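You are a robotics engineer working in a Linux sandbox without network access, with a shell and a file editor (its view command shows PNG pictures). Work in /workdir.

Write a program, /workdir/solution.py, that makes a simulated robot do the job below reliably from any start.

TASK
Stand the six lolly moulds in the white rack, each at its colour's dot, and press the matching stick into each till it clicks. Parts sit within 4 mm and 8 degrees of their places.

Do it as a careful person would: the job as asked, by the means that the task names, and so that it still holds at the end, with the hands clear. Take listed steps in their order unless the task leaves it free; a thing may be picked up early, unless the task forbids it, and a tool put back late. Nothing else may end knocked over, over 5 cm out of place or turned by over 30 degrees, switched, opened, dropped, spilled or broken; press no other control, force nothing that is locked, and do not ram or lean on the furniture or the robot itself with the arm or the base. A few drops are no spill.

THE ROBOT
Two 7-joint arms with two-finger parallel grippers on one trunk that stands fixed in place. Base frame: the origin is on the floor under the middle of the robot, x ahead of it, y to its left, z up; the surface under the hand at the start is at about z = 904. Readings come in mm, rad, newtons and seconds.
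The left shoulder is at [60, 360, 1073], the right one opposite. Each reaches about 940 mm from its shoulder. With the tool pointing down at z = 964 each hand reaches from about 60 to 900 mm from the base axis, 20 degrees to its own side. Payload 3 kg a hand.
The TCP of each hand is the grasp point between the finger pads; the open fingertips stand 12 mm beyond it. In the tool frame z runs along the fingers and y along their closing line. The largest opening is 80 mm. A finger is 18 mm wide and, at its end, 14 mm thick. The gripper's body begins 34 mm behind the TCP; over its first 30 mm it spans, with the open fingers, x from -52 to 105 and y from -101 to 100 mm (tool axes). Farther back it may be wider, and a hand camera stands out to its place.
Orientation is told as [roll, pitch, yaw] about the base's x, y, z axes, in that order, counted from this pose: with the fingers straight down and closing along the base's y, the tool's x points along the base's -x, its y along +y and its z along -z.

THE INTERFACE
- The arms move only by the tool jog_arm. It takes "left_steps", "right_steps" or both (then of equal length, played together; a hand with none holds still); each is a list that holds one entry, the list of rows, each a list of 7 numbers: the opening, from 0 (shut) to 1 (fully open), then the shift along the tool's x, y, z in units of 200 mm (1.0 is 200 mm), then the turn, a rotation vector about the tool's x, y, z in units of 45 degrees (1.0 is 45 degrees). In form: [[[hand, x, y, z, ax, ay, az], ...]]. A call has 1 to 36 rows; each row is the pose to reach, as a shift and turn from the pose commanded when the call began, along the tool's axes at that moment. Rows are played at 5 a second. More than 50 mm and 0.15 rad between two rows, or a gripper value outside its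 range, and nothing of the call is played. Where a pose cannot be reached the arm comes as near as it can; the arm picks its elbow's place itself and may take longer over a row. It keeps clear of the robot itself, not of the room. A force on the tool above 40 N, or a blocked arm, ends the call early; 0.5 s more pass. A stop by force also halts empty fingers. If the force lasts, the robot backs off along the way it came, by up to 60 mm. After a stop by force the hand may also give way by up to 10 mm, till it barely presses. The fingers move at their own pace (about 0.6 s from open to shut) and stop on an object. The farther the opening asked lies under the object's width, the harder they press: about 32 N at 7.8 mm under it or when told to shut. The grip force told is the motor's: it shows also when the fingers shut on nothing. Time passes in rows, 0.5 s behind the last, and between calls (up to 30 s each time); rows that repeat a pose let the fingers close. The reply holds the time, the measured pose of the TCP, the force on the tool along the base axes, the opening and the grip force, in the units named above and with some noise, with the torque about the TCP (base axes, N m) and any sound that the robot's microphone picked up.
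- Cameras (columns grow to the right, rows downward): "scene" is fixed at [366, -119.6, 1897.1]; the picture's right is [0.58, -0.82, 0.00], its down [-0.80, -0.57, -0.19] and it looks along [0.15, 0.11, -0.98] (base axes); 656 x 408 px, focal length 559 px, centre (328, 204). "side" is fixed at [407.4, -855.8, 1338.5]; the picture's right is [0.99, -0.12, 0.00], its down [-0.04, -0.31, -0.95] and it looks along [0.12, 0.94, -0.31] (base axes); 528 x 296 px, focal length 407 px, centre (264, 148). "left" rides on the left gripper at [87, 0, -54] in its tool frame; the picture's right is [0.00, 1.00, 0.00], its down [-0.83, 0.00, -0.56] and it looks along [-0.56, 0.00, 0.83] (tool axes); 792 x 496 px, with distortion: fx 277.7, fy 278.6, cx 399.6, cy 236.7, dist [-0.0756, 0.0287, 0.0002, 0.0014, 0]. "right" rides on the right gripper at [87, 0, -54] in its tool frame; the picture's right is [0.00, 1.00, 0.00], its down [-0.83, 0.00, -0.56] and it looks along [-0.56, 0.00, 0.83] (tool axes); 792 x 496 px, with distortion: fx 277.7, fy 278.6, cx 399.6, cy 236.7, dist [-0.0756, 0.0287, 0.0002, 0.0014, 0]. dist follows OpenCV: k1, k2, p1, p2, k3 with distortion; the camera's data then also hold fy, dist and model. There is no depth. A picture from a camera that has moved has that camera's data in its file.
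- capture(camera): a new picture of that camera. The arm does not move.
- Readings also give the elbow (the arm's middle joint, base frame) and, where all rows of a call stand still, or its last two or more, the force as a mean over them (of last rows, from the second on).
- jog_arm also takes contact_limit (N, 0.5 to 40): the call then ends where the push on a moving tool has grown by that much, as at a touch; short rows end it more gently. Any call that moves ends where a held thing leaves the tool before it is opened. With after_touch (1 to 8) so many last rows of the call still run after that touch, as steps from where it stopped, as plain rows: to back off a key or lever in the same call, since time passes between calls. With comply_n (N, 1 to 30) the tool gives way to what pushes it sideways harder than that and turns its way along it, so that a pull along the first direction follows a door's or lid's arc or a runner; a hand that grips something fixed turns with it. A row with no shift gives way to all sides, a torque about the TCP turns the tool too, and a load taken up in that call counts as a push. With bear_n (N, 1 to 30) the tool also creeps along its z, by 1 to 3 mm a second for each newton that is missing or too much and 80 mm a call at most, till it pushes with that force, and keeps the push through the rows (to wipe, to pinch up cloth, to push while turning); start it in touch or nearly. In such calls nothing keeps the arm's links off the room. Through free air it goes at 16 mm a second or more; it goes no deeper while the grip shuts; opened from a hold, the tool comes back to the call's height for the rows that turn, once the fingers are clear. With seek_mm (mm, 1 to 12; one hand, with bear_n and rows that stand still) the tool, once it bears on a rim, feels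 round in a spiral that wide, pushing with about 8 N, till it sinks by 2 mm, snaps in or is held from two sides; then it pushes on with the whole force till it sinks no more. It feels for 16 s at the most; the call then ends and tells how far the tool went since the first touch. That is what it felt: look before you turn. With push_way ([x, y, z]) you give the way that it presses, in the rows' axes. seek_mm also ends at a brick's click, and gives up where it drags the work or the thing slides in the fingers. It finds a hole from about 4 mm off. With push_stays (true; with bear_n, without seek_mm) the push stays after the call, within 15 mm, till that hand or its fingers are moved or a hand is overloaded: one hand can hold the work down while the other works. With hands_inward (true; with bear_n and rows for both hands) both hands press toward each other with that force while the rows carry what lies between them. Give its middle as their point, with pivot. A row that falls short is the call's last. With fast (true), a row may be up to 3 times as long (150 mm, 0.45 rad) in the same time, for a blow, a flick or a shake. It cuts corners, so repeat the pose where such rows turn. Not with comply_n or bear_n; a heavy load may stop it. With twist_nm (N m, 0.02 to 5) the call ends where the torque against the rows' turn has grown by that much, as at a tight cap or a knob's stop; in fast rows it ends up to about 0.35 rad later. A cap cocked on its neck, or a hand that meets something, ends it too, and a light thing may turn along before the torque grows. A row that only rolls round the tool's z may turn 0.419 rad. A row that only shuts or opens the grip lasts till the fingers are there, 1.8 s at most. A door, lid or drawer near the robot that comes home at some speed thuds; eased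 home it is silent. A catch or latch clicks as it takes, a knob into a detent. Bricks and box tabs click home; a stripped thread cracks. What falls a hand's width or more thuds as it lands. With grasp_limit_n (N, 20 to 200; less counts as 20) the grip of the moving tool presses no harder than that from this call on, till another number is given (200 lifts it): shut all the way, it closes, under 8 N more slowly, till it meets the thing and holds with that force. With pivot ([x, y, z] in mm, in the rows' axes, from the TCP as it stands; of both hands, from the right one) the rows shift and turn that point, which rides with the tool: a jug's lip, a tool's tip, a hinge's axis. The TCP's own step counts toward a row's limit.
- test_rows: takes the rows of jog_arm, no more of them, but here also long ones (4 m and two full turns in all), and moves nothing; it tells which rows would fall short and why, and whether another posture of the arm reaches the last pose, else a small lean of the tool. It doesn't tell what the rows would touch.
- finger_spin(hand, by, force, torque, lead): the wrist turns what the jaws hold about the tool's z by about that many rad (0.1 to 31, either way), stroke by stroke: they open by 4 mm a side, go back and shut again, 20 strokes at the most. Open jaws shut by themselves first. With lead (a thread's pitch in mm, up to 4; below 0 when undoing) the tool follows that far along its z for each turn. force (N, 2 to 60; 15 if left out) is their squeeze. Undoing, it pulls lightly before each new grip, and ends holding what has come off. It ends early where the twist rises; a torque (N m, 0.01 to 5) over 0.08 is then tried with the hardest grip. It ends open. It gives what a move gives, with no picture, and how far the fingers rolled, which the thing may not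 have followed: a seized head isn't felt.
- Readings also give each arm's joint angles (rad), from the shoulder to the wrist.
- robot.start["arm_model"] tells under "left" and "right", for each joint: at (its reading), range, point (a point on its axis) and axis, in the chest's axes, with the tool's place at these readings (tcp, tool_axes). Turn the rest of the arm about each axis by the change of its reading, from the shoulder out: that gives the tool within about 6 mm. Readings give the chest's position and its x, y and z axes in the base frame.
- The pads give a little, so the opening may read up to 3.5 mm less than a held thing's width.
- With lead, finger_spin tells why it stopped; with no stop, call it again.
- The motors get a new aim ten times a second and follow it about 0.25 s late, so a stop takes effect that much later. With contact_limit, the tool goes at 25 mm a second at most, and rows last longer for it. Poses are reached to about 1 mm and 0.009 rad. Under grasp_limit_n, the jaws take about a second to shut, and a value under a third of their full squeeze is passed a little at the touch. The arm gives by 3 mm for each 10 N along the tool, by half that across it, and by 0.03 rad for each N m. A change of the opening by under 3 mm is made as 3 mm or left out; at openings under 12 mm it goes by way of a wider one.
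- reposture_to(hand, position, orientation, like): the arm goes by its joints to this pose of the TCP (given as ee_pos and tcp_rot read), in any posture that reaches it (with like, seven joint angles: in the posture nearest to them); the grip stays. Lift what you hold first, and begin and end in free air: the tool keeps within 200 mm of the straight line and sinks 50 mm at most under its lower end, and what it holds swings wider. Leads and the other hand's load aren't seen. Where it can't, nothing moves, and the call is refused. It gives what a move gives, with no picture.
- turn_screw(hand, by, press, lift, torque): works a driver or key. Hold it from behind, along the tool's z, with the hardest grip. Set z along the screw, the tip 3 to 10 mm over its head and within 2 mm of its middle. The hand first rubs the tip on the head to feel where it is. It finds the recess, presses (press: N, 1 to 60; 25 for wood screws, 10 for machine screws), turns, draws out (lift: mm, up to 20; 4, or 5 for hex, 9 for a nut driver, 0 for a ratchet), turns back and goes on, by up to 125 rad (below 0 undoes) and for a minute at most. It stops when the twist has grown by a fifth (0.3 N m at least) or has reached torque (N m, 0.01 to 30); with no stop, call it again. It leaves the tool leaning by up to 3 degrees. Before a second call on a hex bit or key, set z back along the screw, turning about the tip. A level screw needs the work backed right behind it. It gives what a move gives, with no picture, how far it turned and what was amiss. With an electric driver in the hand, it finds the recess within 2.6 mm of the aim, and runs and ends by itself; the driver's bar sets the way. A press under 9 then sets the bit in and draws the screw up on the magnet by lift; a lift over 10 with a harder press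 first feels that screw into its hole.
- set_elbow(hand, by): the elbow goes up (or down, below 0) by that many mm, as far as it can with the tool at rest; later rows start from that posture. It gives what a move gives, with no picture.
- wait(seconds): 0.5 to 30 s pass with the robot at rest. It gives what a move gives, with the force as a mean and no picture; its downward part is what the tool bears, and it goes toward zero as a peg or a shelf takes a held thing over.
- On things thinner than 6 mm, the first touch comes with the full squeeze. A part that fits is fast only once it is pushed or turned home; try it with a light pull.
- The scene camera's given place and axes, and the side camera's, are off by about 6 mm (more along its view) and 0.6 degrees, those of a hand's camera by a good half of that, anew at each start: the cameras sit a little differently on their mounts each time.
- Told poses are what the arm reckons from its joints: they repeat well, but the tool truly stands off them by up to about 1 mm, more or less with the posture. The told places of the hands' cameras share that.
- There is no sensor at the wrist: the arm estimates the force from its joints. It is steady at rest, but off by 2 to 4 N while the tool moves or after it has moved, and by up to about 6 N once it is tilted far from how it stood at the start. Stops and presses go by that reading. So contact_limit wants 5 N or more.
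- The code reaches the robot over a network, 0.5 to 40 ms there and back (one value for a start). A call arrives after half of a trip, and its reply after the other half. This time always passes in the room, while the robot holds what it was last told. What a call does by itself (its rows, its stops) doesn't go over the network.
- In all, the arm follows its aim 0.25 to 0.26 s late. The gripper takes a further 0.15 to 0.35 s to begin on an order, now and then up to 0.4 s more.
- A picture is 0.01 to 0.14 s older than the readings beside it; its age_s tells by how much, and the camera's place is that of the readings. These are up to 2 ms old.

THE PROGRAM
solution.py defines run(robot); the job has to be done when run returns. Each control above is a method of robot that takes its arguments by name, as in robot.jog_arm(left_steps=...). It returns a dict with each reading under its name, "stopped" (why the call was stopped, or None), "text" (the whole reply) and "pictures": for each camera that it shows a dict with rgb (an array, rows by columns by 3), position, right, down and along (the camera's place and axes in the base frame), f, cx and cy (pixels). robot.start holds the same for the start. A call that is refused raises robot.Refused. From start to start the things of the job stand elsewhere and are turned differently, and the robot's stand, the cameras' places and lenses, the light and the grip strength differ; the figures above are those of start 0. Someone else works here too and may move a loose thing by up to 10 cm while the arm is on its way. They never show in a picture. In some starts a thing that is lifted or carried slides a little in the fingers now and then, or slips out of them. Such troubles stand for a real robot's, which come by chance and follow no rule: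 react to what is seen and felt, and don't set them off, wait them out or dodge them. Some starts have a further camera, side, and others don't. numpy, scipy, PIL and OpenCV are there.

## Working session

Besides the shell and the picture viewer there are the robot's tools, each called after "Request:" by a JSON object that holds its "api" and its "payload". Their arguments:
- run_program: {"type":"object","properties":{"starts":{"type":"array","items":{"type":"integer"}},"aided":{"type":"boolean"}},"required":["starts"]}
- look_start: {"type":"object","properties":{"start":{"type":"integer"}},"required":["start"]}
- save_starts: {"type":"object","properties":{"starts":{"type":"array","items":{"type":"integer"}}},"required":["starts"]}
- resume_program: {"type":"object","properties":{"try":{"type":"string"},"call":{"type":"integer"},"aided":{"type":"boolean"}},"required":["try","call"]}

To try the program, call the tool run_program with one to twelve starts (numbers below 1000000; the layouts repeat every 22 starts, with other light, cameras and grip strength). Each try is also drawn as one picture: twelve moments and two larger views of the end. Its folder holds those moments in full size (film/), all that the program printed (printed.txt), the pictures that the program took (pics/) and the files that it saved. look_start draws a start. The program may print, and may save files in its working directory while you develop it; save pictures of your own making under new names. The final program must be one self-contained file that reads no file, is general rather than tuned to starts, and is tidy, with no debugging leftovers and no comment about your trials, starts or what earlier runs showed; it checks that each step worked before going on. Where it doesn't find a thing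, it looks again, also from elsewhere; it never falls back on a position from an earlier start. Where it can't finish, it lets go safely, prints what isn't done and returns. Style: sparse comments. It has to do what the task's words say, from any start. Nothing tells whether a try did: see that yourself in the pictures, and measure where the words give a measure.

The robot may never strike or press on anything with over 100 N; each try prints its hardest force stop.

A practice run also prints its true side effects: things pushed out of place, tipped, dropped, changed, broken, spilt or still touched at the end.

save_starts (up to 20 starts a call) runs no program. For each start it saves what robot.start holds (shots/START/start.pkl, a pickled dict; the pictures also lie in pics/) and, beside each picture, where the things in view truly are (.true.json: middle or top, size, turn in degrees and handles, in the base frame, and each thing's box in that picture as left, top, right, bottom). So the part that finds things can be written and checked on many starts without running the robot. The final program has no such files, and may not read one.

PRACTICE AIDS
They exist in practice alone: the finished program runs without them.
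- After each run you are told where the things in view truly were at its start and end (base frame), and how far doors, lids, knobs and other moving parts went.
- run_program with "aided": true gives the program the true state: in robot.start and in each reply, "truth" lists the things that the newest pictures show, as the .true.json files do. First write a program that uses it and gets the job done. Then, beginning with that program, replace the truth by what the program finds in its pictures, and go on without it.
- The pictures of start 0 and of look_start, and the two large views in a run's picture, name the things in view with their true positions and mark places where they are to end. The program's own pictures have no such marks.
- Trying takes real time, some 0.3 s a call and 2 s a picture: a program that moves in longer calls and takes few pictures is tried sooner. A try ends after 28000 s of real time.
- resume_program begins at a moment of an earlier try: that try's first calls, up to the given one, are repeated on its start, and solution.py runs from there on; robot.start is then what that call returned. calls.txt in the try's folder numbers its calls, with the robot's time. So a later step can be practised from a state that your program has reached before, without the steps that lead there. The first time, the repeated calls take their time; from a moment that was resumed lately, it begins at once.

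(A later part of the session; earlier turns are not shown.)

```bash
cd /workdir; cat > /tmp/tr.py <<'E'
import json,glob,pickle
for s in range(26):
    th={}
    for f in glob.glob(f'shots/{s}/pics/*.true.json'):
        for t in json.load(open(f))['things']:
            th[t['name']]=t
    d=pickle.load(open(f'shots/{s}/start.pkl','rb'))
    print('==',s,list(d['pictures']),d['left_ee_pos'],d['right_ee_pos'],d['chest position'], d['pictures']['scene']['position'])
    for n,t in sorted(th.items(), key=lambda x:(x[0].split()[-1],x[0])):
        if 'lolly' in n: print('  ',n.replace('lolly ',''),[int(x) for x in t['centre']],t['size'],t['yaw'],t['tilt'],t['foot_top_z'])
    print('  ',[n for n in th if 'lolly' not in n])
E
python3 /tmp/tr.py | sed 's/\.0//g'
```

```text
== 0 ['scene', 'right', 'left', 'side'] [454, 172.3, 1197.8] [609.6, -340.8, 1182.7] [-0.1, -0, 1073] [ 366.  -119.6 1897.1]
   blue mould [713, -18, 954] [39, 23, 80] -90 0 [914, 994]
   green mould [713, -126, 954] [39, 23, 80] -90 0 [914, 994]
   orange mould [646, -247, 944] [39, 23, 80] 146 0 [904, 984]
   purple mould [676, 48, 954] [39, 23, 80] -66 0 [914, 994]
   red mould [713, -72, 954] [39, 23, 80] -90 0 [914, 994]
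   yellow mould [807, 76, 914] [39, 23, 80] 103 88 [901, 927]
   blue stick [484, -72, 965] [44, 28, 94] -90 0 [918, 1012]
   green stick [484, 36, 965] [44, 28, 94] -90 0 [918, 1012]
   orange stick [531, 120, 929] [44, 28, 94] 1 102 [906, 952]
   purple stick [484, -18, 965] [44, 28, 94] -90 0 [918, 1012]
   red stick [532, -149, 929] [44, 28, 94] 15 102 [906, 952]
   yellow stick [447, -196, 951] [44, 28, 94] -90 1 [904, 998]
   ['toaster lever', 'measuring jug', 'toaster browning dial', 'kitchen scale']
== 1 ['scene', 'right', 'left', 'side'] [545.9, 174.9, 1249.4] [520, -390, 1259.2] [0, 0, 1073] [ 426.  -123.6 1909.8]
   blue mould [763, -68, 954] [39, 23, 80] -90 0 [914, 994]
   green mould [763, -176, 954] [39, 23, 80] -90 0 [914, 994]
   orange mould [770, -336, 914] [39, 23, 80] -1 88 [901, 927]
   purple mould [723, -1, 954] [39, 23, 80] -79 0 [914, 994]
   red mould [763, -122, 954] [39, 23, 80] -90 0 [914, 994]
   yellow mould [830, 114, 914] [39, 23, 80] -42 88 [901, 927]
   blue stick [534, -122, 965] [44, 28, 94] -90 0 [918, 1012]
   green stick [534, -14, 965] [44, 28, 94] -90 0 [918, 1012]
   orange stick [538, 121, 927] [44, 28, 94] -159 111 [890, 965]
   purple stick [534, -68, 965] [44, 28, 94] -90 0 [918, 1012]
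   red stick [534, -176, 965] [44, 28, 94] -90 0 [918, 1012]
   yellow stick [534, -230, 965] [44, 28, 94] -90 0 [918, 1012]
   ['toaster lever', 'toaster', 'toaster browning dial', 'toaster cancel button']
== 2 ['scene', 'right', 'left', 'side'] [464.2, 141.4, 1264.2] [553.2, -337.9, 1219] [0.1, -0.1, 1073.1] [ 248.2 -113.6 1809.6]
   blue mould [713, -18, 954] [39, 23, 80] -90 0 [914, 994]
   green mould [713, -126, 954] [39, 23, 80] -90 0 [914, 994]
   orange mould [713, -180, 954] [39, 23, 80] -90 0 [914, 994]
   purple mould [713, 36, 954] [39, 23, 80] -90 0 [914, 994]
   red mould [713, -72, 954] [39, 23, 80] -90 0 [914, 994]
   yellow mould [713, 90, 954] [39, 23, 80] -90 0 [914, 994]
   blue stick [484, -72, 965] [44, 28, 94] -90 0 [918, 1012]
   green stick [528, 37, 929] [44, 28, 94] 176 102 [906, 952]
   orange stick [522, 123, 929] [44, 28, 94] -123 102 [906, 953]
   purple stick [484, -18, 965] [44, 28, 94] -90 0 [918, 1012]
   red stick [525, -126, 929] [44, 28, 94] -174 102 [906, 952]
   yellow stick [441, -196, 951] [44, 28, 94] -165 1 [904, 998]
   ['kitchen scale', 'toaster lever', 'kitchen scale tare button', 'measuring jug']
== 3 ['scene', 'right', 'left', 'side'] [524.7, 260.4, 1175.5] [574, -220.9, 1266.9] [-0.2, -0.1, 1073] [ 279.4   66.6 1861.2]
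   blue mould [763, 32, 954] [39, 23, 80] -90 0 [914, 994]
   green mould [763, -76, 954] [39, 23, 80] -90 0 [914, 994]
   orange mould [711, -207, 944] [39, 23, 80] -10 0 [904, 984]
   purple mould [763, 86, 954] [39, 23, 80] -90 0 [914, 994]
   red mould [763, -22, 954] [39, 23, 80] -90 0 [914, 994]
   yellow mould [763, 140, 954] [39, 23, 80] -90 0 [914, 994]
   blue stick [534, -22, 965] [44, 28, 94] -90 0 [918, 1012]
   green stick [534, 86, 965] [44, 28, 94] -90 0 [918, 1012]
   orange stick [409, 269, 919] [44, 28, 94] 132 102 [896, 942]
   purple stick [534, 32, 965] [44, 28, 94] -90 0 [918, 1012]
   red stick [534, -76, 965] [44, 28, 94] -90 0 [918, 1012]
   yellow stick [534, -130, 965] [44, 28, 94] -90 0 [918, 1012]
   ['toaster lever', 'toaster browning dial', 'toaster cancel button', 'toaster']
== 4 ['scene', 'right', 'left', 'side'] [519.5, 214.9, 1256.5] [454.4, -252.1, 1266.2] [0, 0.1, 1072.9] [ 401.8  -62.5 1925.8]
   blue mould [718, 26, 954] [39, 23, 80] 76 0 [914, 994]
   green mould [763, -76, 954] [39, 23, 80] -90 0 [914, 994]
   orange mould [742, -247, 914] [39, 23, 80] -155 88 [901, 927]
   purple mould [726, 85, 954] [39, 23, 80] -113 0 [914, 994]
   red mould [763, -22, 954] [39, 23, 80] -90 0 [914, 994]
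   yellow mould [872, 147, 914] [39, 23, 80] 108 88 [901, 927]
   blue stick [534, -22, 965] [44, 28, 94] -90 0 [918, 1012]
   green stick [534, 86, 965] [44, 28, 94] -90 0 [918, 1012]
   orange stick [391, 213, 919] [44, 28, 94] 114 102 [896, 942]
   purple stick [534, 32, 965] [44, 28, 94] -90 0 [918, 1012]
   red stick [583, -91, 929] [44, 28, 94] -15 102 [906, 952]
   yellow stick [495, -183, 951] [44, 28, 94] 22 1 [904, 998]
   ['toaster lever', 'toaster browning dial', 'toaster', 'toaster cancel button']
== 5 ['scene', 'right', 'left', 'side'] [475.3, 100.5, 1255.5] [577.4, -349.5, 1213.3] [0.1, 0.1, 1073.1] [ 355.    -2.2 1854.4]
   blue mould [813, -118, 954] [39, 23, 80] -90 0 [914, 994]
   green mould [813, -226, 954] [39, 23, 80] -90 0 [914, 994]
   orange mould [841, -387, 922] [39, 23, 80] -86 88 [901, 943]
   purple mould [907, -60, 922] [39, 23, 80] 177 88 [901, 943]
   red mould [813, -172, 954] [39, 23, 80] -90 0 [914, 994]
   yellow mould [878, 78, 914] [39, 23, 80] 150 88 [901, 927]
   blue stick [584, -172, 965] [44, 28, 94] -90 0 [918, 1012]
   green stick [584, -64, 965] [44, 28, 94] -90 0 [918, 1012]
   orange stick [517, 72, 919] [44, 28, 94] 128 102 [896, 942]
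   purple stick [584, -118, 965] [44, 28, 94] -90 0 [918, 1012]
   red stick [632, -233, 929] [44, 28, 94] 179 102 [906, 952]
   yellow stick [584, -280, 965] [44, 28, 94] -90 0 [918, 1012]
   ['kitchen scale', 'toaster lever', 'kitchen scale tare button', 'toaster browning dial']
== 6 ['scene', 'right', 'left', 'side'] [526, 162.2, 1264.6] [458.1, -364.9, 1199.9] [0, 0, 1073] [ 475.6   86.1 1871.4]
   blue mould [713, -68, 954] [39, 23, 80] -90 0 [914, 994]
   green mould [713, -176, 954] [39, 23, 80] -90 0 [914, 994]
   orange mould [718, -313, 944] [39, 23, 80] 178 0 [904, 984]
   purple mould [713, -14, 954] [39, 23, 80] -90 0 [914, 994]
   red mould [713, -122, 954] [39, 23, 80] -90 0 [914, 994]
   yellow mould [713, 40, 954] [39, 23, 80] -90 0 [914, 994]
   blue stick [484, -122, 965] [44, 28, 94] -90 0 [918, 1012]
   green stick [529, -39, 929] [44, 28, 94] -167 102 [906, 952]
   orange stick [530, 28, 929] [44, 28, 94] -151 102 [906, 952]
   purple stick [484, -68, 965] [44, 28, 94] -90 0 [918, 1012]
   red stick [484, -176, 965] [44, 28, 94] -90 0 [918, 1012]
   yellow stick [421, -323, 919] [44, 28, 94] -26 102 [896, 942]
   ['toaster lever', 'kitchen scale tare button', 'toaster', 'kitchen scale']
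== 7 ['scene', 'right', 'left', 'side'] [582.2, 69.8, 1236.6] [593.1, -350.9, 1265.3] [0, 0, 1072.9] [ 581.4 -210.1 1863.9]
   blue mould [763, -68, 954] [39, 23, 80] -90 0 [914, 994]
   green mould [763, -176, 954] [39, 23, 80] -90 0 [914, 994]
   orange mould [763, -230, 954] [39, 23, 80] -90 0 [914, 994]
   purple mould [763, -14, 954] [39, 23, 80] -90 0 [914, 994]
   red mould [763, -122, 954] [39, 23, 80] -90 0 [914, 994]
   yellow mould [727, 111, 948] [39, 23, 80] -50 26 [902, 994]
   blue stick [534, -122, 965] [44, 28, 94] -90 0 [918, 1012]
   green stick [581, -17, 929] [44, 28, 94] -8 102 [906, 952]
   orange stick [575, 69, 929] [44, 28, 94] -6 102 [906, 952]
   purple stick [534, -68, 965] [44, 28, 94] -90 0 [918, 1012]
   red stick [353, -188, 919] [44, 28, 94] -92 102 [896, 942]
   yellow stick [563, -297, 919] [44, 28, 94] -37 102 [896, 942]
   ['toaster lever', 'toaster', 'toaster browning dial', 'toaster cancel button']
== 8 ['scene', 'right', 'left', 'side'] [476, 92.7, 1179.9] [479.5, -278.2, 1264.4] [0, 0, 1073.1] [ 305.2  -15.1 1829.7]
   blue mould [713, -68, 954] [39, 23, 80] -90 0 [914, 994]
   green mould [713, -176, 954] [39, 23, 80] -90 0 [914, 994]
   orange mould [679, -230, 954] [39, 23, 80] -105 0 [914, 994]
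   purple mould [713, -14, 954] [39, 23, 80] -90 0 [914, 994]
   red mould [671, -116, 954] [39, 23, 80] 85 0 [914, 994]
   yellow mould [668, 42, 954] [39, 23, 80] -92 0 [914, 994]
   blue stick [484, -122, 965] [44, 28, 94] -90 0 [918, 1012]
   green stick [484, -14, 965] [44, 28, 94] -90 0 [918, 1012]
   orange stick [510, 108, 919] [44, 28, 94] -150 102 [896, 942]
   purple stick [484, -68, 965] [44, 28, 94] -90 0 [918, 1012]
   red stick [484, -176, 965] [44, 28, 94] -90 0 [918, 1012]
   yellow stick [441, -262, 951] [44, 28, 94] -178 1 [904, 998]
   ['toaster lever', 'toaster browning dial', 'toaster', 'toaster cancel button']
== 9 ['scene', 'right', 'left', 'side'] [521.5, 210.3, 1222.7] [624.1, -276.7, 1240.7] [0.1, 0, 1073] [ 463.9   82.1 1944.3]
   blue mould [763, 32, 954] [39, 23, 80] -90 0 [914, 994]
   green mould [724, -76, 954] [39, 23, 80] 89 0 [914, 994]
   orange mould [769, -230, 914] [39, 23, 80] -161 88 [901, 927]
   purple mould [763, 86, 954] [39, 23, 80] -90 0 [914, 994]
   red mould [763, -22, 954] [39, 23, 80] -90 0 [914, 994]
   yellow mould [763, 140, 954] [39, 23, 80] -90 0 [914, 994]
   blue stick [534, -22, 965] [44, 28, 94] -90 0 [918, 1012]
   green stick [372, 145, 927] [44, 28, 94] 129 111 [890, 965]
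   orange stick [571, 189, 929] [44, 28, 94] 54 102 [906, 952]
   purple stick [534, 32, 965] [44, 28, 94] -90 0 [918, 1012]
   red stick [586, -118, 929] [44, 28, 94] -13 102 [906, 952]
   yellow stick [444, -132, 919] [44, 28, 94] -81 102 [896, 942]
   ['toaster lever', 'toaster browning dial', 'toaster', 'toaster cancel button']
== 10 ['scene', 'right', 'left', 'side'] [578.9, 136.3, 1204.4] [523.7, -302.1, 1202.8] [0.2, 0.1, 1073.1] [ 463.2  -29.2 1863.1]
   blue mould [763, -68, 954] [39, 23, 80] -90 0 [914, 994]
   green mould [763, -176, 954] [39, 23, 80] -90 0 [914, 994]
   orange mould [763, -230, 954] [39, 23, 80] -90 0 [914, 994]
   purple mould [763, -14, 954] [39, 23, 80] -90 0 [914, 994]
   red mould [763, -122, 954] [39, 23, 80] -90 0 [914, 994]
   yellow mould [724, 105, 944] [39, 23, 80] 177 0 [904, 984]
   blue stick [534, -122, 965] [44, 28, 94] -90 0 [918, 1012]
   green stick [350, -93, 919] [44, 28, 94] 6 102 [896, 942]
   orange stick [528, 116, 919] [44, 28, 94] 108 102 [896, 942]
   purple stick [534, -68, 965] [44, 28, 94] -90 0 [918, 1012]
   red stick [534, -176, 965] [44, 28, 94] -90 0 [918, 1012]
   yellow stick [541, -318, 924] [44, 28, 94] 179 79 [902, 947]
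   ['toaster lever', 'toaster', 'toaster browning dial', 'toaster cancel button']
== 11 ['scene', 'right', 'left', 'side'] [478.6, 79.9, 1172.8] [490, -300.1, 1175.2] [0.1, -0.1, 1073] [ 512.6 -227.2 1894.4]
   blue mould [763, -68, 954] [39, 23, 80] -90 0 [914, 994]
   green mould [763, -176, 954] [39, 23, 80] -90 0 [914, 994]
   orange mould [763, -230, 954] [39, 23, 80] -90 0 [914, 994]
   purple mould [847, -20, 914] [39, 23, 80] 103 88 [901, 927]
   red mould [763, -122, 954] [39, 23, 80] -90 0 [914, 994]
   yellow mould [836, 57, 914] [39, 23, 80] -92 88 [901, 927]
   blue stick [534, -122, 965] [44, 28, 94] -90 0 [918, 1012]
   green stick [534, -14, 965] [44, 28, 94] -90 0 [918, 1012]
   orange stick [433, -3, 919] [44, 28, 94] 17 102 [896, 942]
   purple stick [534, -68, 965] [44, 28, 94] -90 0 [918, 1012]
   red stick [534, -176, 965] [44, 28, 94] -90 0 [918, 1012]
   yellow stick [534, -230, 965] [44, 28, 94] -90 0 [918, 1012]
   ['toaster browning dial', 'toaster lever', 'toaster cancel button', 'kitchen scale tare button']
== 12 ['scene', 'right', 'left', 'side'] [559.2, 30.1, 1234.2] [446.3, -444.2, 1256.6] [0.2, -0.1, 1073.1] [ 456.8 -284.8 1938.2]
   blue mould [713, -118, 954] [39, 23, 80] -90 0 [914, 994]
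   green mould [668, -264, 954] [39, 23, 80] -90 0 [914, 994]
   orange mould [729, -384, 922] [39, 23, 80] 94 88 [901, 943]
   purple mould [713, -64, 954] [39, 23, 80] -90 0 [914, 994]
   red mould [713, -172, 954] [39, 23, 80] -90 0 [914, 994]
   yellow mould [713, -10, 954] [39, 23, 80] -90 0 [914, 994]
   blue stick [484, -172, 965] [44, 28, 94] -90 0 [918, 1012]
   green stick [484, -64, 965] [44, 28, 94] -90 0 [918, 1012]
   orange stick [464, 100, 927] [44, 28, 94] 141 111 [890, 965]
   purple stick [484, -118, 965] [44, 28, 94] -90 0 [918, 1012]
   red stick [484, -226, 965] [44, 28, 94] -90 0 [918, 1012]
   yellow stick [494, -362, 927] [44, 28, 94] -93 81 [898, 956]
   ['toaster lever', 'toaster', 'toaster browning dial', 'kitchen scale tare button']
== 13 ['scene', 'right', 'left', 'side'] [454.9, 169.1, 1253.8] [589.8, -320.6, 1180.1] [-0, -0, 1073] [ 422.4 -110.6 1917.7]
   blue mould [763, 32, 954] [39, 23, 80] -90 0 [914, 994]
   green mould [763, -76, 954] [39, 23, 80] -90 0 [914, 994]
   orange mould [763, -130, 954] [39, 23, 80] -90 0 [914, 994]
   purple mould [763, 86, 954] [39, 23, 80] -90 0 [914, 994]
   red mould [763, -22, 954] [39, 23, 80] -90 0 [914, 994]
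   yellow mould [758, 215, 947] [39, 23, 80] 38 21 [902, 992]
   blue stick [534, -22, 965] [44, 28, 94] -90 0 [918, 1012]
   green stick [534, 86, 965] [44, 28, 94] -90 0 [918, 1012]
   orange stick [534, 140, 965] [44, 28, 94] -90 0 [918, 1012]
   purple stick [534, 32, 965] [44, 28, 94] -90 0 [918, 1012]
   red stick [534, -76, 965] [44, 28, 94] -90 0 [918, 1012]
   yellow stick [534, -130, 965] [44, 28, 94] -90 0 [918, 1012]
   ['kitchen scale', 'kitchen scale tare button', 'mug', 'measuring jug']
== 14 ['scene', 'right', 'left', 'side'] [417.1, 579.3, 1167] [452, -347.8, 1220.6] [0, -0, 1073] [ 234.4  204.8 1990.7]
   blue mould [713, -68, 954] [39, 23, 80] -90 0 [914, 994]
   green mould [669, -197, 954] [39, 23, 80] -77 0 [914, 994]
   orange mould [713, -230, 954] [39, 23, 80] -90 0 [914, 994]
   purple mould [713, -14, 954] [39, 23, 80] -90 0 [914, 994]
   red mould [713, -122, 954] [39, 23, 80] -90 0 [914, 994]
   yellow mould [713, 40, 954] [39, 23, 80] -90 0 [914, 994]
   blue stick [484, -122, 965] [44, 28, 94] -90 0 [918, 1012]
   green stick [527, -20, 929] [44, 28, 94] -175 102 [906, 952]
   orange stick [484, 40, 965] [44, 28, 94] -90 0 [918, 1012]
   purple stick [484, -68, 965] [44, 28, 94] -90 0 [918, 1012]
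   red stick [484, -176, 965] [44, 28, 94] -90 0 [918, 1012]
   yellow stick [491, -292, 951] [44, 28, 94] 97 1 [904, 998]
   ['kettle lid', 'kettle switch', 'kettle', 'kitchen scale tare button']
== 15 ['scene', 'right', 'left', 'side'] [555, 74.3, 1270.9] [506.4, -454.6, 1230] [-0.1, 0.1, 1072.9] [ 470.9  -90.  1909.5]
   blue mould [763, -118, 954] [39, 23, 80] -90 0 [914, 994]
   green mould [763, -226, 954] [39, 23, 80] -90 0 [914, 994]
   orange mould [763, -280, 954] [39, 23, 80] -90 0 [914, 994]
   purple mould [763, -64, 954] [39, 23, 80] -90 0 [914, 994]
   red mould [763, -172, 954] [39, 23, 80] -90 0 [914, 994]
   yellow mould [801, 54, 944] [39, 23, 80] 85 0 [904, 984]
   blue stick [534, -172, 965] [44, 28, 94] -90 0 [918, 1012]
   green stick [534, -64, 965] [44, 28, 94] -90 0 [918, 1012]
   orange stick [582, -34, 929] [44, 28, 94] 166 102 [906, 952]
   purple stick [534, -118, 965] [44, 28, 94] -90 0 [918, 1012]
   red stick [534, -226, 965] [44, 28, 94] -90 0 [918, 1012]
   yellow stick [540, -362, 924] [44, 28, 94] 178 80 [902, 946]
   ['toaster lever', 'kitchen scale tare button', 'toaster', 'kitchen scale']
== 16 ['scene', 'right', 'left', 'side'] [523.5, 226.2, 1227.1] [500.5, -264.8, 1200.4] [0, -0, 1073] [ 303.5  -49.3 1869.1]
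   blue mould [763, 32, 954] [39, 23, 80] -90 0 [914, 994]
   green mould [763, -76, 954] [39, 23, 80] -90 0 [914, 994]
   orange mould [763, -130, 954] [39, 23, 80] -90 0 [914, 994]
   purple mould [859, 91, 914] [39, 23, 80] -87 88 [901, 927]
   red mould [763, -22, 954] [39, 23, 80] -90 0 [914, 994]
   yellow mould [759, 213, 947] [39, 23, 80] 90 28 [903, 991]
   blue stick [581, 7, 929] [44, 28, 94] 13 102 [906, 952]
   green stick [534, 86, 965] [44, 28, 94] -90 0 [918, 1012]
   orange stick [423, 228, 919] [44, 28, 94] 59 102 [896, 942]
   purple stick [534, 32, 965] [44, 28, 94] -90 0 [918, 1012]
   red stick [573, -74, 929] [44, 28, 94] 13 102 [906, 952]
   yellow stick [577, -206, 923] [44, 28, 94] -163 82 [901, 944]
   ['toaster lever', 'toaster browning dial', 'kitchen scale tare button', 'toaster']
== 17 ['scene', 'right', 'left', 'side'] [532.6, 243.8, 1239.4] [529.3, -180.5, 1203.6] [0, -0, 1073.1] [ 243.5   41.6 1853.2]
   blue mould [763, 32, 954] [39, 23, 80] -90 0 [914, 994]
   green mould [763, -76, 954] [39, 23, 80] -90 0 [914, 994]
   orange mould [771, -207, 944] [39, 23, 80] 148 0 [904, 984]
   purple mould [719, 47, 954] [39, 23, 80] -92 0 [914, 994]
   red mould [763, -22, 954] [39, 23, 80] -90 0 [914, 994]
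   yellow mould [833, 178, 914] [39, 23, 80] 98 88 [901, 927]
   blue stick [534, -22, 965] [44, 28, 94] -90 0 [918, 1012]
   green stick [379, 212, 919] [44, 28, 94] 85 102 [896, 942]
   orange stick [627, 221, 919] [44, 28, 94] 71 102 [896, 942]
   purple stick [534, 32, 965] [44, 28, 94] -90 0 [918, 1012]
   red stick [534, -76, 965] [44, 28, 94] -90 0 [918, 1012]
   yellow stick [494, -177, 951] [44, 28, 94] -106 1 [904, 998]
   ['toaster lever', 'toaster browning dial', 'toaster', 'toaster cancel button']
== 18 ['scene', 'right', 'left', 'side'] [596.4, 175.6, 1183.5] [526.5, -298.8, 1225.6] [0, -0.1, 1073] [ 706.8 -297.5 1804.7]
   blue mould [763, -68, 954] [39, 23, 80] -90 0 [914, 994]
   green mould [763, -176, 954] [39, 23, 80] -90 0 [914, 994]
   orange mould [673, -293, 944] [39, 23, 80] -179 0 [904, 984]
   purple mould [763, -14, 954] [39, 23, 80] -90 0 [914, 994]
   red mould [763, -122, 954] [39, 23, 80] -90 0 [914, 994]
   yellow mould [763, 40, 954] [39, 23, 80] -90 0 [914, 994]
   blue stick [534, -122, 965] [44, 28, 94] -90 0 [918, 1012]
   green stick [534, -14, 965] [44, 28, 94] -90 0 [918, 1012]
   orange stick [521, 101, 951] [44, 28, 94] -141 1 [904, 998]
   purple stick [534, -68, 965] [44, 28, 94] -90 0 [918, 1012]
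   red stick [580, -174, 929] [44, 28, 94] -162 102 [906, 952]
   yellow stick [534, -230, 965] [44, 28, 94] -90 0 [918, 1012]
   ['toaster lever', 'toaster', 'toaster browning dial', 'kettle lid']
== 19 ['scene', 'right', 'left', 'side'] [469.1, 123.9, 1259.5] [551.2, -398.7, 1200] [-0.1, -0, 1072.9] [ 721.5 -410.7 1883.9]
   blue mould [813, -68, 954] [39, 23, 80] -90 0 [914, 994]
   green mould [813, -176, 954] [39, 23, 80] -90 0 [914, 994]
   orange mould [816, -340, 914] [39, 23, 80] -159 88 [901, 927]
   purple mould [813, -14, 954] [39, 23, 80] -90 0 [914, 994]
   red mould [773, -106, 954] [39, 23, 80] 77 0 [914, 994]
   yellow mould [821, 118, 943] [39, 23, 80] -7 27 [903, 984]
   blue stick [584, -122, 965] [44, 28, 94] -90 0 [918, 1012]
   green stick [629, 7, 929] [44, 28, 94] 173 102 [906, 952]
   orange stick [595, 103, 951] [44, 28, 94] -52 1 [904, 998]
   purple stick [584, -68, 965] [44, 28, 94] -90 0 [918, 1012]
   red stick [584, -176, 965] [44, 28, 94] -90 0 [918, 1012]
   yellow stick [610, -302, 924] [44, 28, 94] -90 106 [892, 955]
   ['kitchen scale tare button', 'kitchen scale', 'mug', 'toaster lever']
== 20 ['scene', 'right', 'left', 'side'] [503.1, 193.6, 1228.3] [516.5, -314.1, 1173.8] [-0.1, -0.1, 1073] [ 391.6   71.9 1898. ]
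   blue mould [763, -18, 954] [39, 23, 80] -90 0 [914, 994]
   green mould [729, -160, 954] [39, 23, 80] -83 0 [914, 994]
   orange mould [774, -290, 914] [39, 23, 80] 169 88 [901, 927]
   purple mould [763, 36, 954] [39, 23, 80] -90 0 [914, 994]
   red mould [763, -72, 954] [39, 23, 80] -90 0 [914, 994]
   yellow mould [763, 90, 954] [39, 23, 80] -90 0 [914, 994]
   blue stick [339, -16, 919] [44, 28, 94] 48 102 [896, 942]
   green stick [534, 36, 965] [44, 28, 94] -90 0 [918, 1012]
   orange stick [500, 95, 951] [44, 28, 94] 87 1 [904, 998]
   purple stick [586, -44, 929] [44, 28, 94] -12 102 [906, 952]
   red stick [534, -126, 965] [44, 28, 94] -90 0 [918, 1012]
   yellow stick [460, -346, 927] [44, 28, 94] 70 111 [890, 965]
   ['toaster lever', 'kitchen scale tare button', 'kitchen scale', 'toaster browning dial']
== 21 ['scene', 'right', 'left', 'side'] [470.8, 117.3, 1219.7] [617.2, -300.4, 1224.2] [-0, 0.1, 1072.8] [  81.1 -226.8 2229.3]
   blue mould [713, -18, 954] [39, 23, 80] -90 0 [914, 994]
   green mould [713, -126, 954] [39, 23, 80] -90 0 [914, 994]
   orange mould [699, -291, 914] [39, 23, 80] -175 88 [901, 927]
   purple mould [713, 36, 954] [39, 23, 80] -90 0 [914, 994]
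   red mould [713, -72, 954] [39, 23, 80] -90 0 [914, 994]
   yellow mould [754, 51, 944] [39, 23, 80] -108 0 [904, 984]
   blue stick [484, -72, 965] [44, 28, 94] -90 0 [918, 1012]
   green stick [484, 36, 965] [44, 28, 94] -90 0 [918, 1012]
   orange stick [379, 260, 927] [44, 28, 94] -42 111 [890, 965]
   purple stick [484, -18, 965] [44, 28, 94] -90 0 [918, 1012]
   red stick [484, -126, 965] [44, 28, 94] -90 0 [918, 1012]
   yellow stick [272, -220, 927] [44, 28, 94] -156 111 [890, 965]
   ['toaster lever', 'toaster browning dial', 'measuring jug', 'kitchen scale']
== 22 ['scene', 'right', 'left', 'side'] [453.9, 171.5, 1165.3] [623.5, -290.1, 1189.6] [0.1, -0.1, 1073.1] [ 342.7  -12.6 1882.8]
   blue mould [713, -18, 954] [39, 23, 80] -90 0 [914, 994]
   green mould [713, -126, 954] [39, 23, 80] -90 0 [914, 994]
   orange mould [646, -247, 944] [39, 23, 80] 146 0 [904, 984]
   purple mould [676, 48, 954] [39, 23, 80] -66 0 [914, 994]
   red mould [713, -72, 954] [39, 23, 80] -90 0 [914, 994]
   yellow mould [807, 76, 914] [39, 23, 80] 103 88 [901, 927]
   blue stick [484, -72, 965] [44, 28, 94] -90 0 [918, 1012]
   green stick [484, 36, 965] [44, 28, 94] -90 0 [918, 1012]
   orange stick [531, 120, 929] [44, 28, 94] 1 102 [906, 952]
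   purple stick [484, -18, 965] [44, 28, 94] -90 0 [918, 1012]
   red stick [532, -149, 929] [44, 28, 94] 15 102 [906, 952]
   yellow stick [447, -196, 951] [44, 28, 94] -90 1 [904, 998]
   ['toaster lever', 'toaster browning dial', 'toaster cancel button', 'toaster']
== 23 ['scene', 'right', 'left', 'side'] [520.3, 123.2, 1182.1] [463.8, -339.4, 1192.9] [-0.1, 0, 1072.9] [ 518.7 -333.1 1892.4]
   blue mould [763, -68, 954] [39, 23, 80] -90 0 [914, 994]
   green mould [763, -176, 954] [39, 23, 80] -90 0 [914, 994]
   orange mould [770, -336, 914] [39, 23, 80] -1 88 [901, 927]
   purple mould [723, -1, 954] [39, 23, 80] -79 0 [914, 994]
   red mould [763, -122, 954] [39, 23, 80] -90 0 [914, 994]
   yellow mould [830, 114, 914] [39, 23, 80] -42 88 [901, 927]
   blue stick [534, -122, 965] [44, 28, 94] -90 0 [918, 1012]
   green stick [534, -14, 965] [44, 28, 94] -90 0 [918, 1012]
   orange stick [538, 121, 927] [44, 28, 94] -159 111 [890, 965]
   purple stick [534, -68, 965] [44, 28, 94] -90 0 [918, 1012]
   red stick [534, -176, 965] [44, 28, 94] -90 0 [918, 1012]
   yellow stick [534, -230, 965] [44, 28, 94] -90 0 [918, 1012]
   ['toaster lever', 'toaster browning dial', 'toaster cancel button', 'toaster']
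== 24 ['scene', 'right', 'left', 'side'] [462.7, 146.7, 1205.8] [498.6, -239.8, 1188.5] [-0.1, -0.1, 1073.1] [ 201.9  -42.7 2158.5]
   blue mould [713, -18, 954] [39, 23, 80] -90 0 [914, 994]
   green mould [713, -126, 954] [39, 23, 80] -90 0 [914, 994]
   orange mould [713, -180, 954] [39, 23, 80] -90 0 [914, 994]
   purple mould [713, 36, 954] [39, 23, 80] -90 0 [914, 994]
   red mould [713, -72, 954] [39, 23, 80] -90 0 [914, 994]
   yellow mould [713, 90, 954] [39, 23, 80] -90 0 [914, 994]
   blue stick [484, -72, 965] [44, 28, 94] -90 0 [918, 1012]
   green stick [528, 37, 929] [44, 28, 94] 176 102 [906, 952]
   orange stick [522, 123, 929] [44, 28, 94] -123 102 [906, 953]
   purple stick [484, -18, 965] [44, 28, 94] -90 0 [918, 1012]
   red stick [525, -126, 929] [44, 28, 94] -174 102 [906, 952]
   yellow stick [441, -196, 951] [44, 28, 94] -165 1 [904, 998]
   ['toaster lever', 'toaster browning dial', 'toaster', 'toaster cancel button']
== 25 ['scene', 'right', 'left', 'side'] [624.1, 232.6, 1216.3] [565.9, -303.5, 1256.1] [-0.1, 0, 1073] [ 538.8  155.9 1919.3]
   blue mould [763, 32, 954] [39, 23, 80] -90 0 [914, 994]
   green mould [763, -76, 954] [39, 23, 80] -90 0 [914, 994]
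   orange mould [711, -207, 944] [39, 23, 80] -10 0 [904, 984]
   purple mould [763, 86, 954] [39, 23, 80] -90 0 [914, 994]
   red mould [763, -22, 954] [39, 23, 80] -90 0 [914, 994]
   yellow mould [763, 140, 954] [39, 23, 80] -90 0 [914, 994]
   blue stick [534, -22, 965] [44, 28, 94] -90 0 [918, 1012]
   green stick [534, 86, 965] [44, 28, 94] -90 0 [918, 1012]
   orange stick [409, 269, 919] [44, 28, 94] 132 102 [896, 942]
   purple stick [534, 32, 965] [44, 28, 94] -90 0 [918, 1012]
   red stick [534, -76, 965] [44, 28, 94] -90 0 [918, 1012]
   yellow stick [534, -130, 965] [44, 28, 94] -90 0 [918, 1012]
   ['toaster lever', 'toaster', 'toaster browning dial', 'toaster cancel button']
```

```bash
cd /workdir; mkdir -p v; python3 -c "
from PIL import Image
for k in range(4):
    W=Image.new('RGB',(656*2,408*3))
    for i in range(6):
        s=k*6+i
        W.paste(Image.open(f'shots/{s}/pics/000_scene.png'),((i%2)*656,(i//2)*408))
    W.save(f'v/sc{k}.png')
"
```

```text
(no output)
```

View /workdir/v/sc0.png

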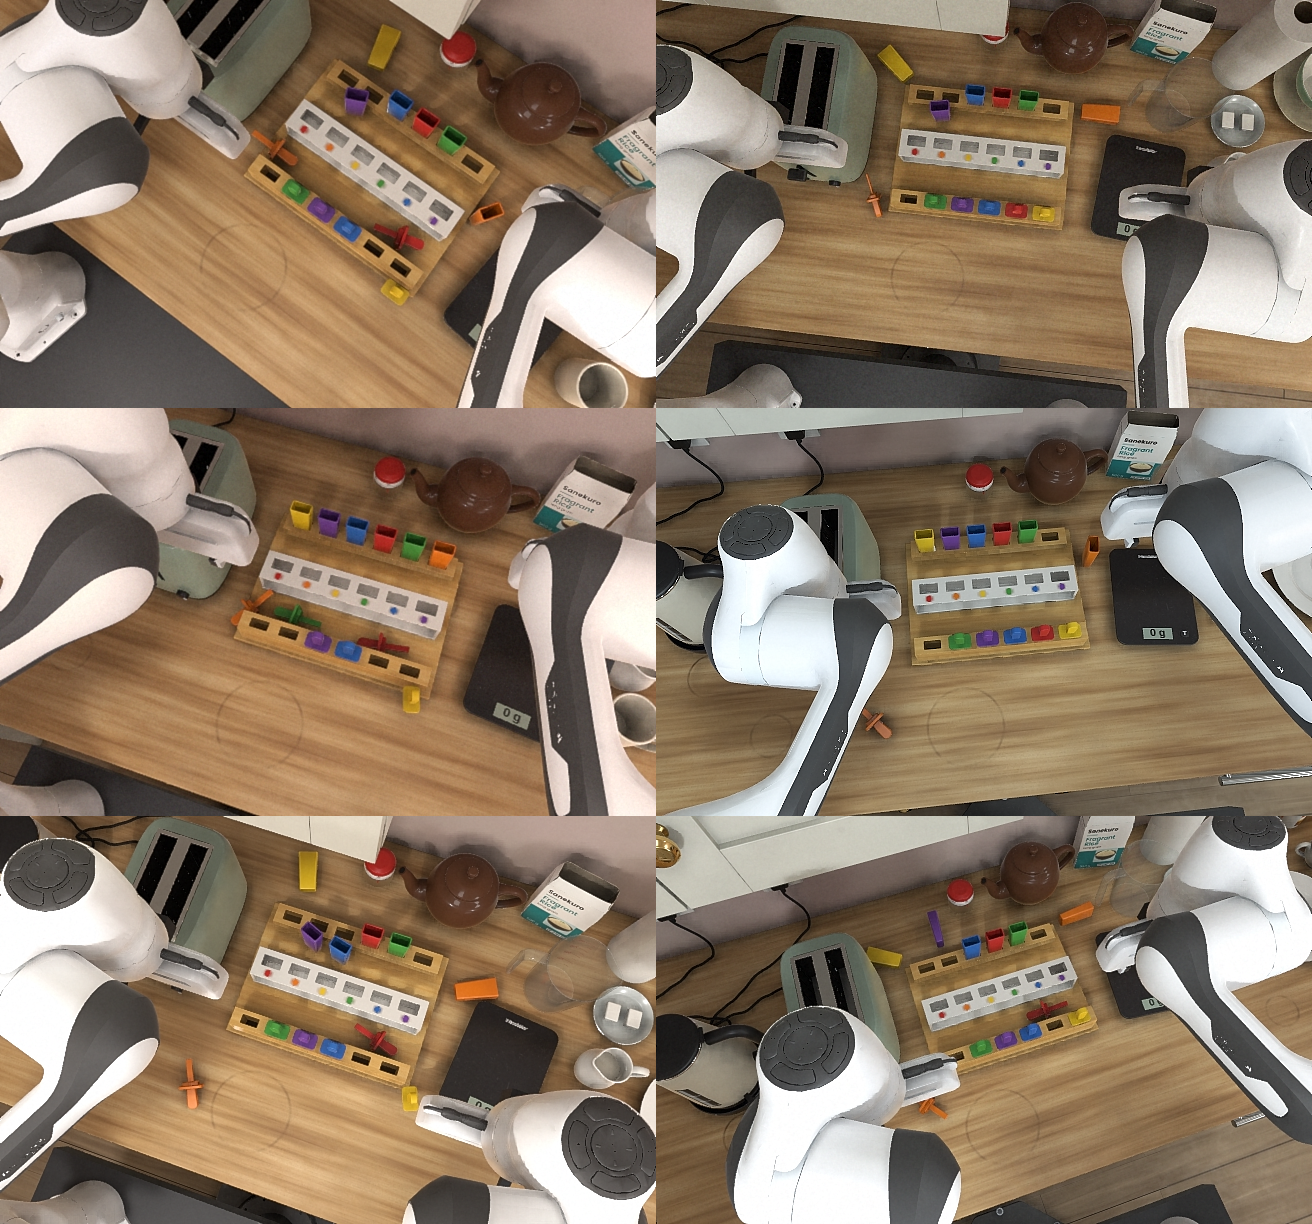

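View /workdir/v/sc1.png

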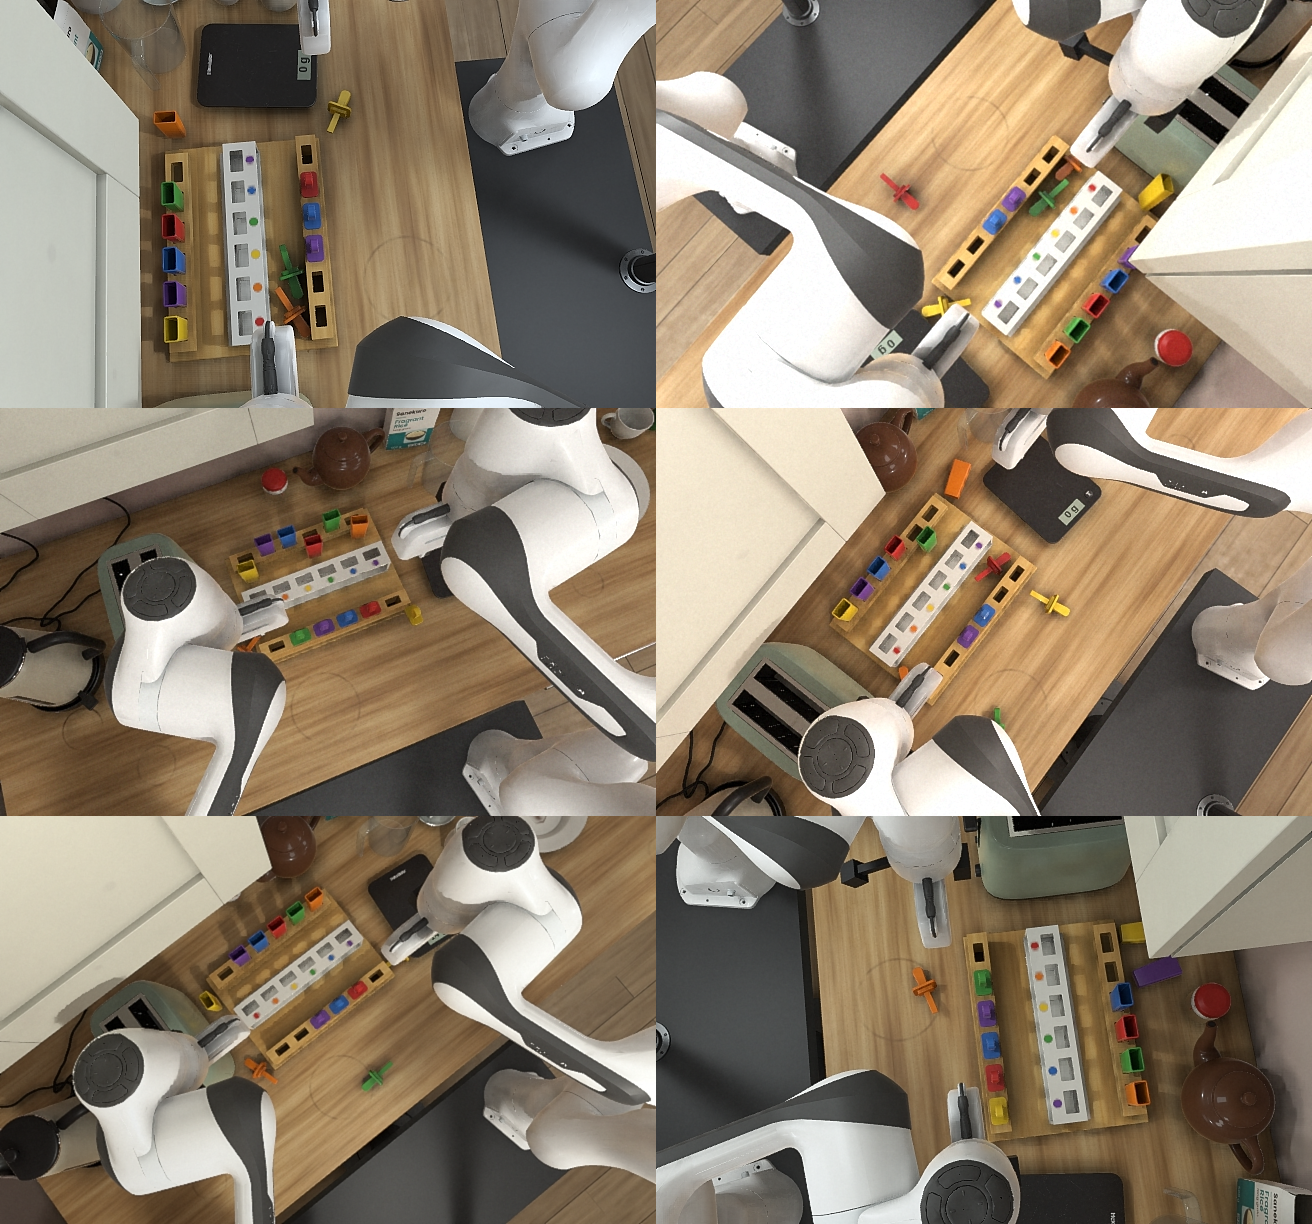

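View /workdir/v/sc2.png

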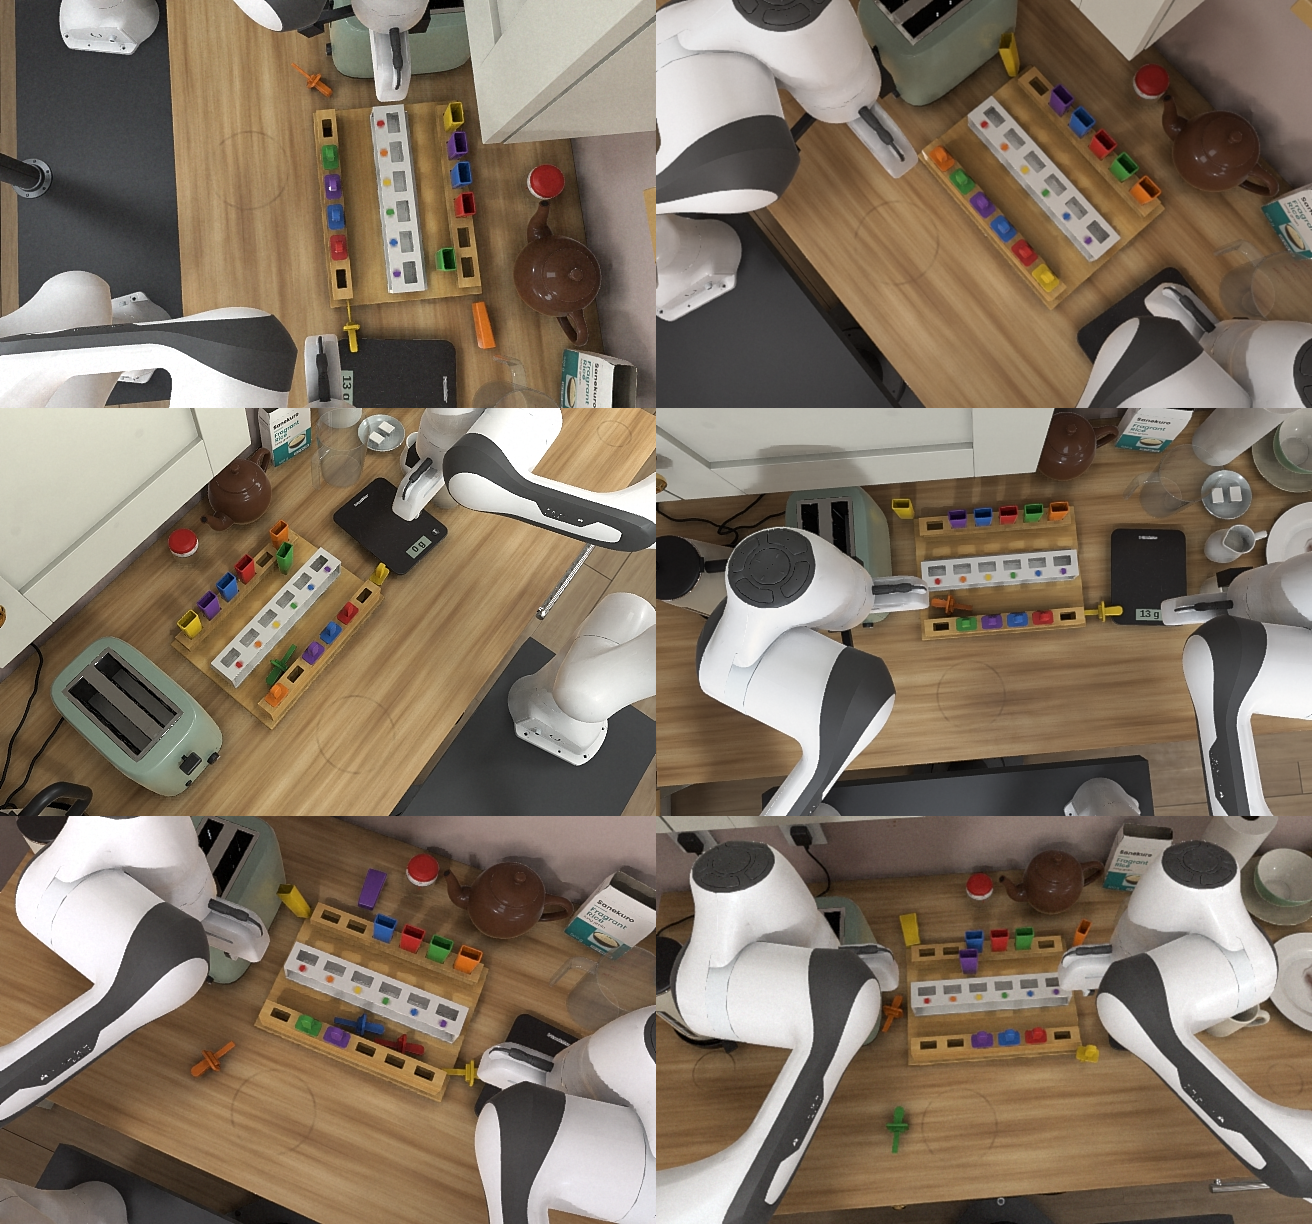

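View /workdir/v/sc3.png

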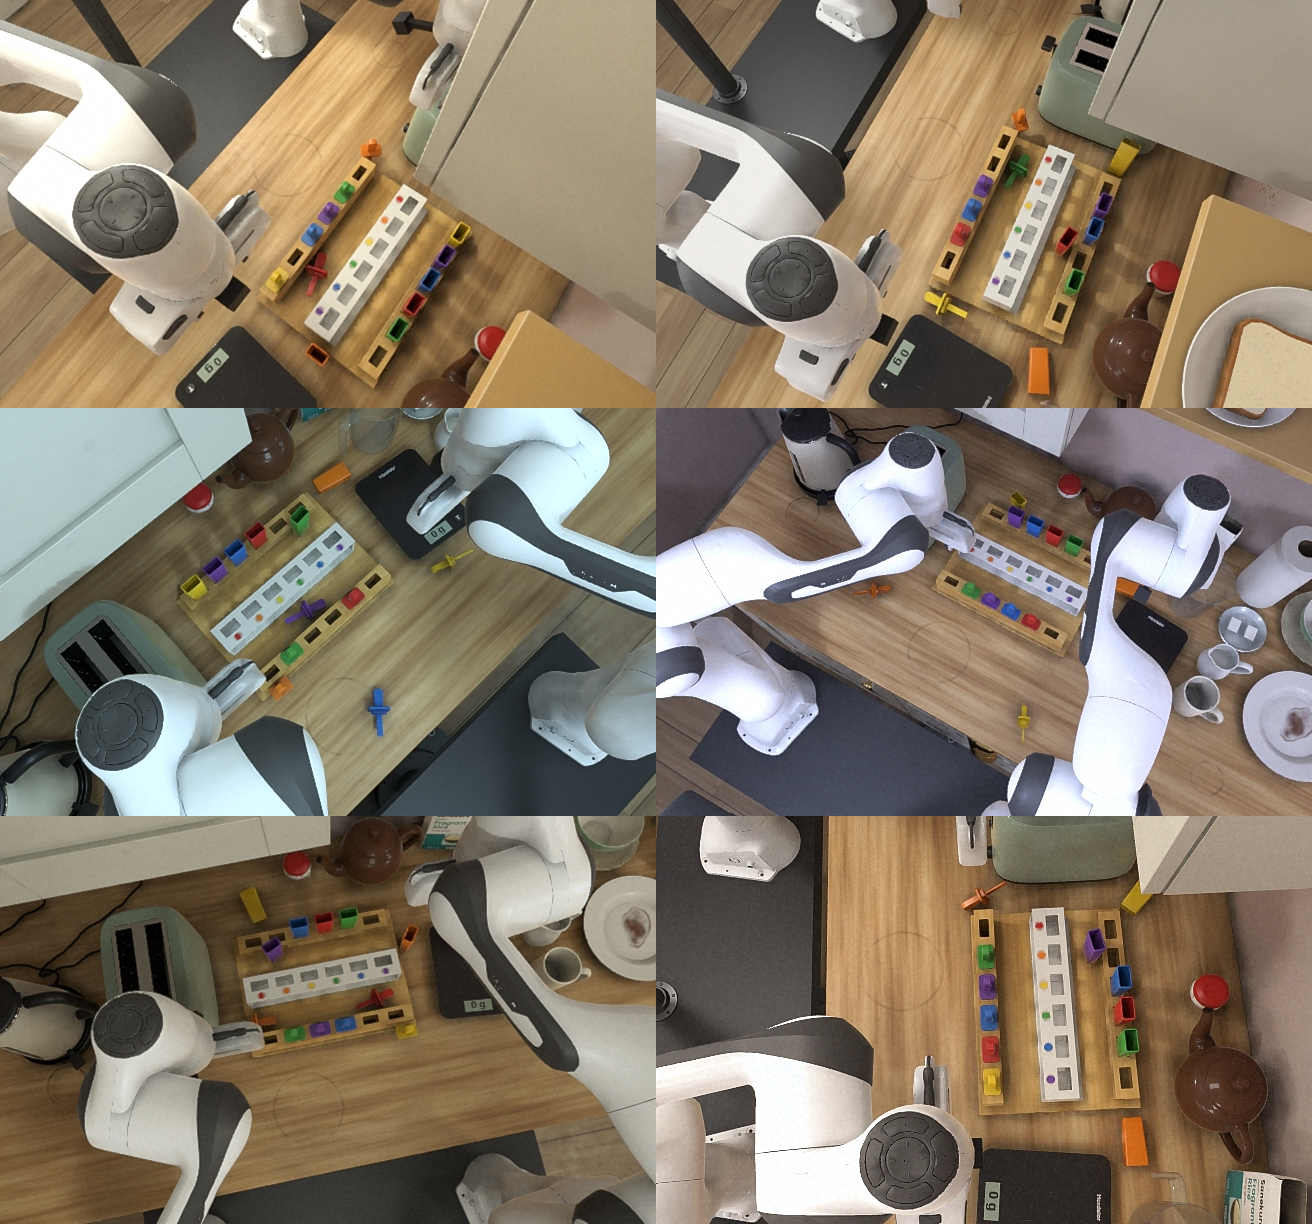

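```bash
cd /workdir; python3 -c "
from PIL import Image
W=Image.new('RGB',(528*3,296*4))
for i,s in enumerate([0,1,2,3,5,7,10,13,14,16,19,21]):
    W.paste(Image.open(f'shots/{s}/pics/000_side.png'),((i%3)*528,(i//3)*296))
W.save(f'v/side.png')
"
```

```text
(no output)
```

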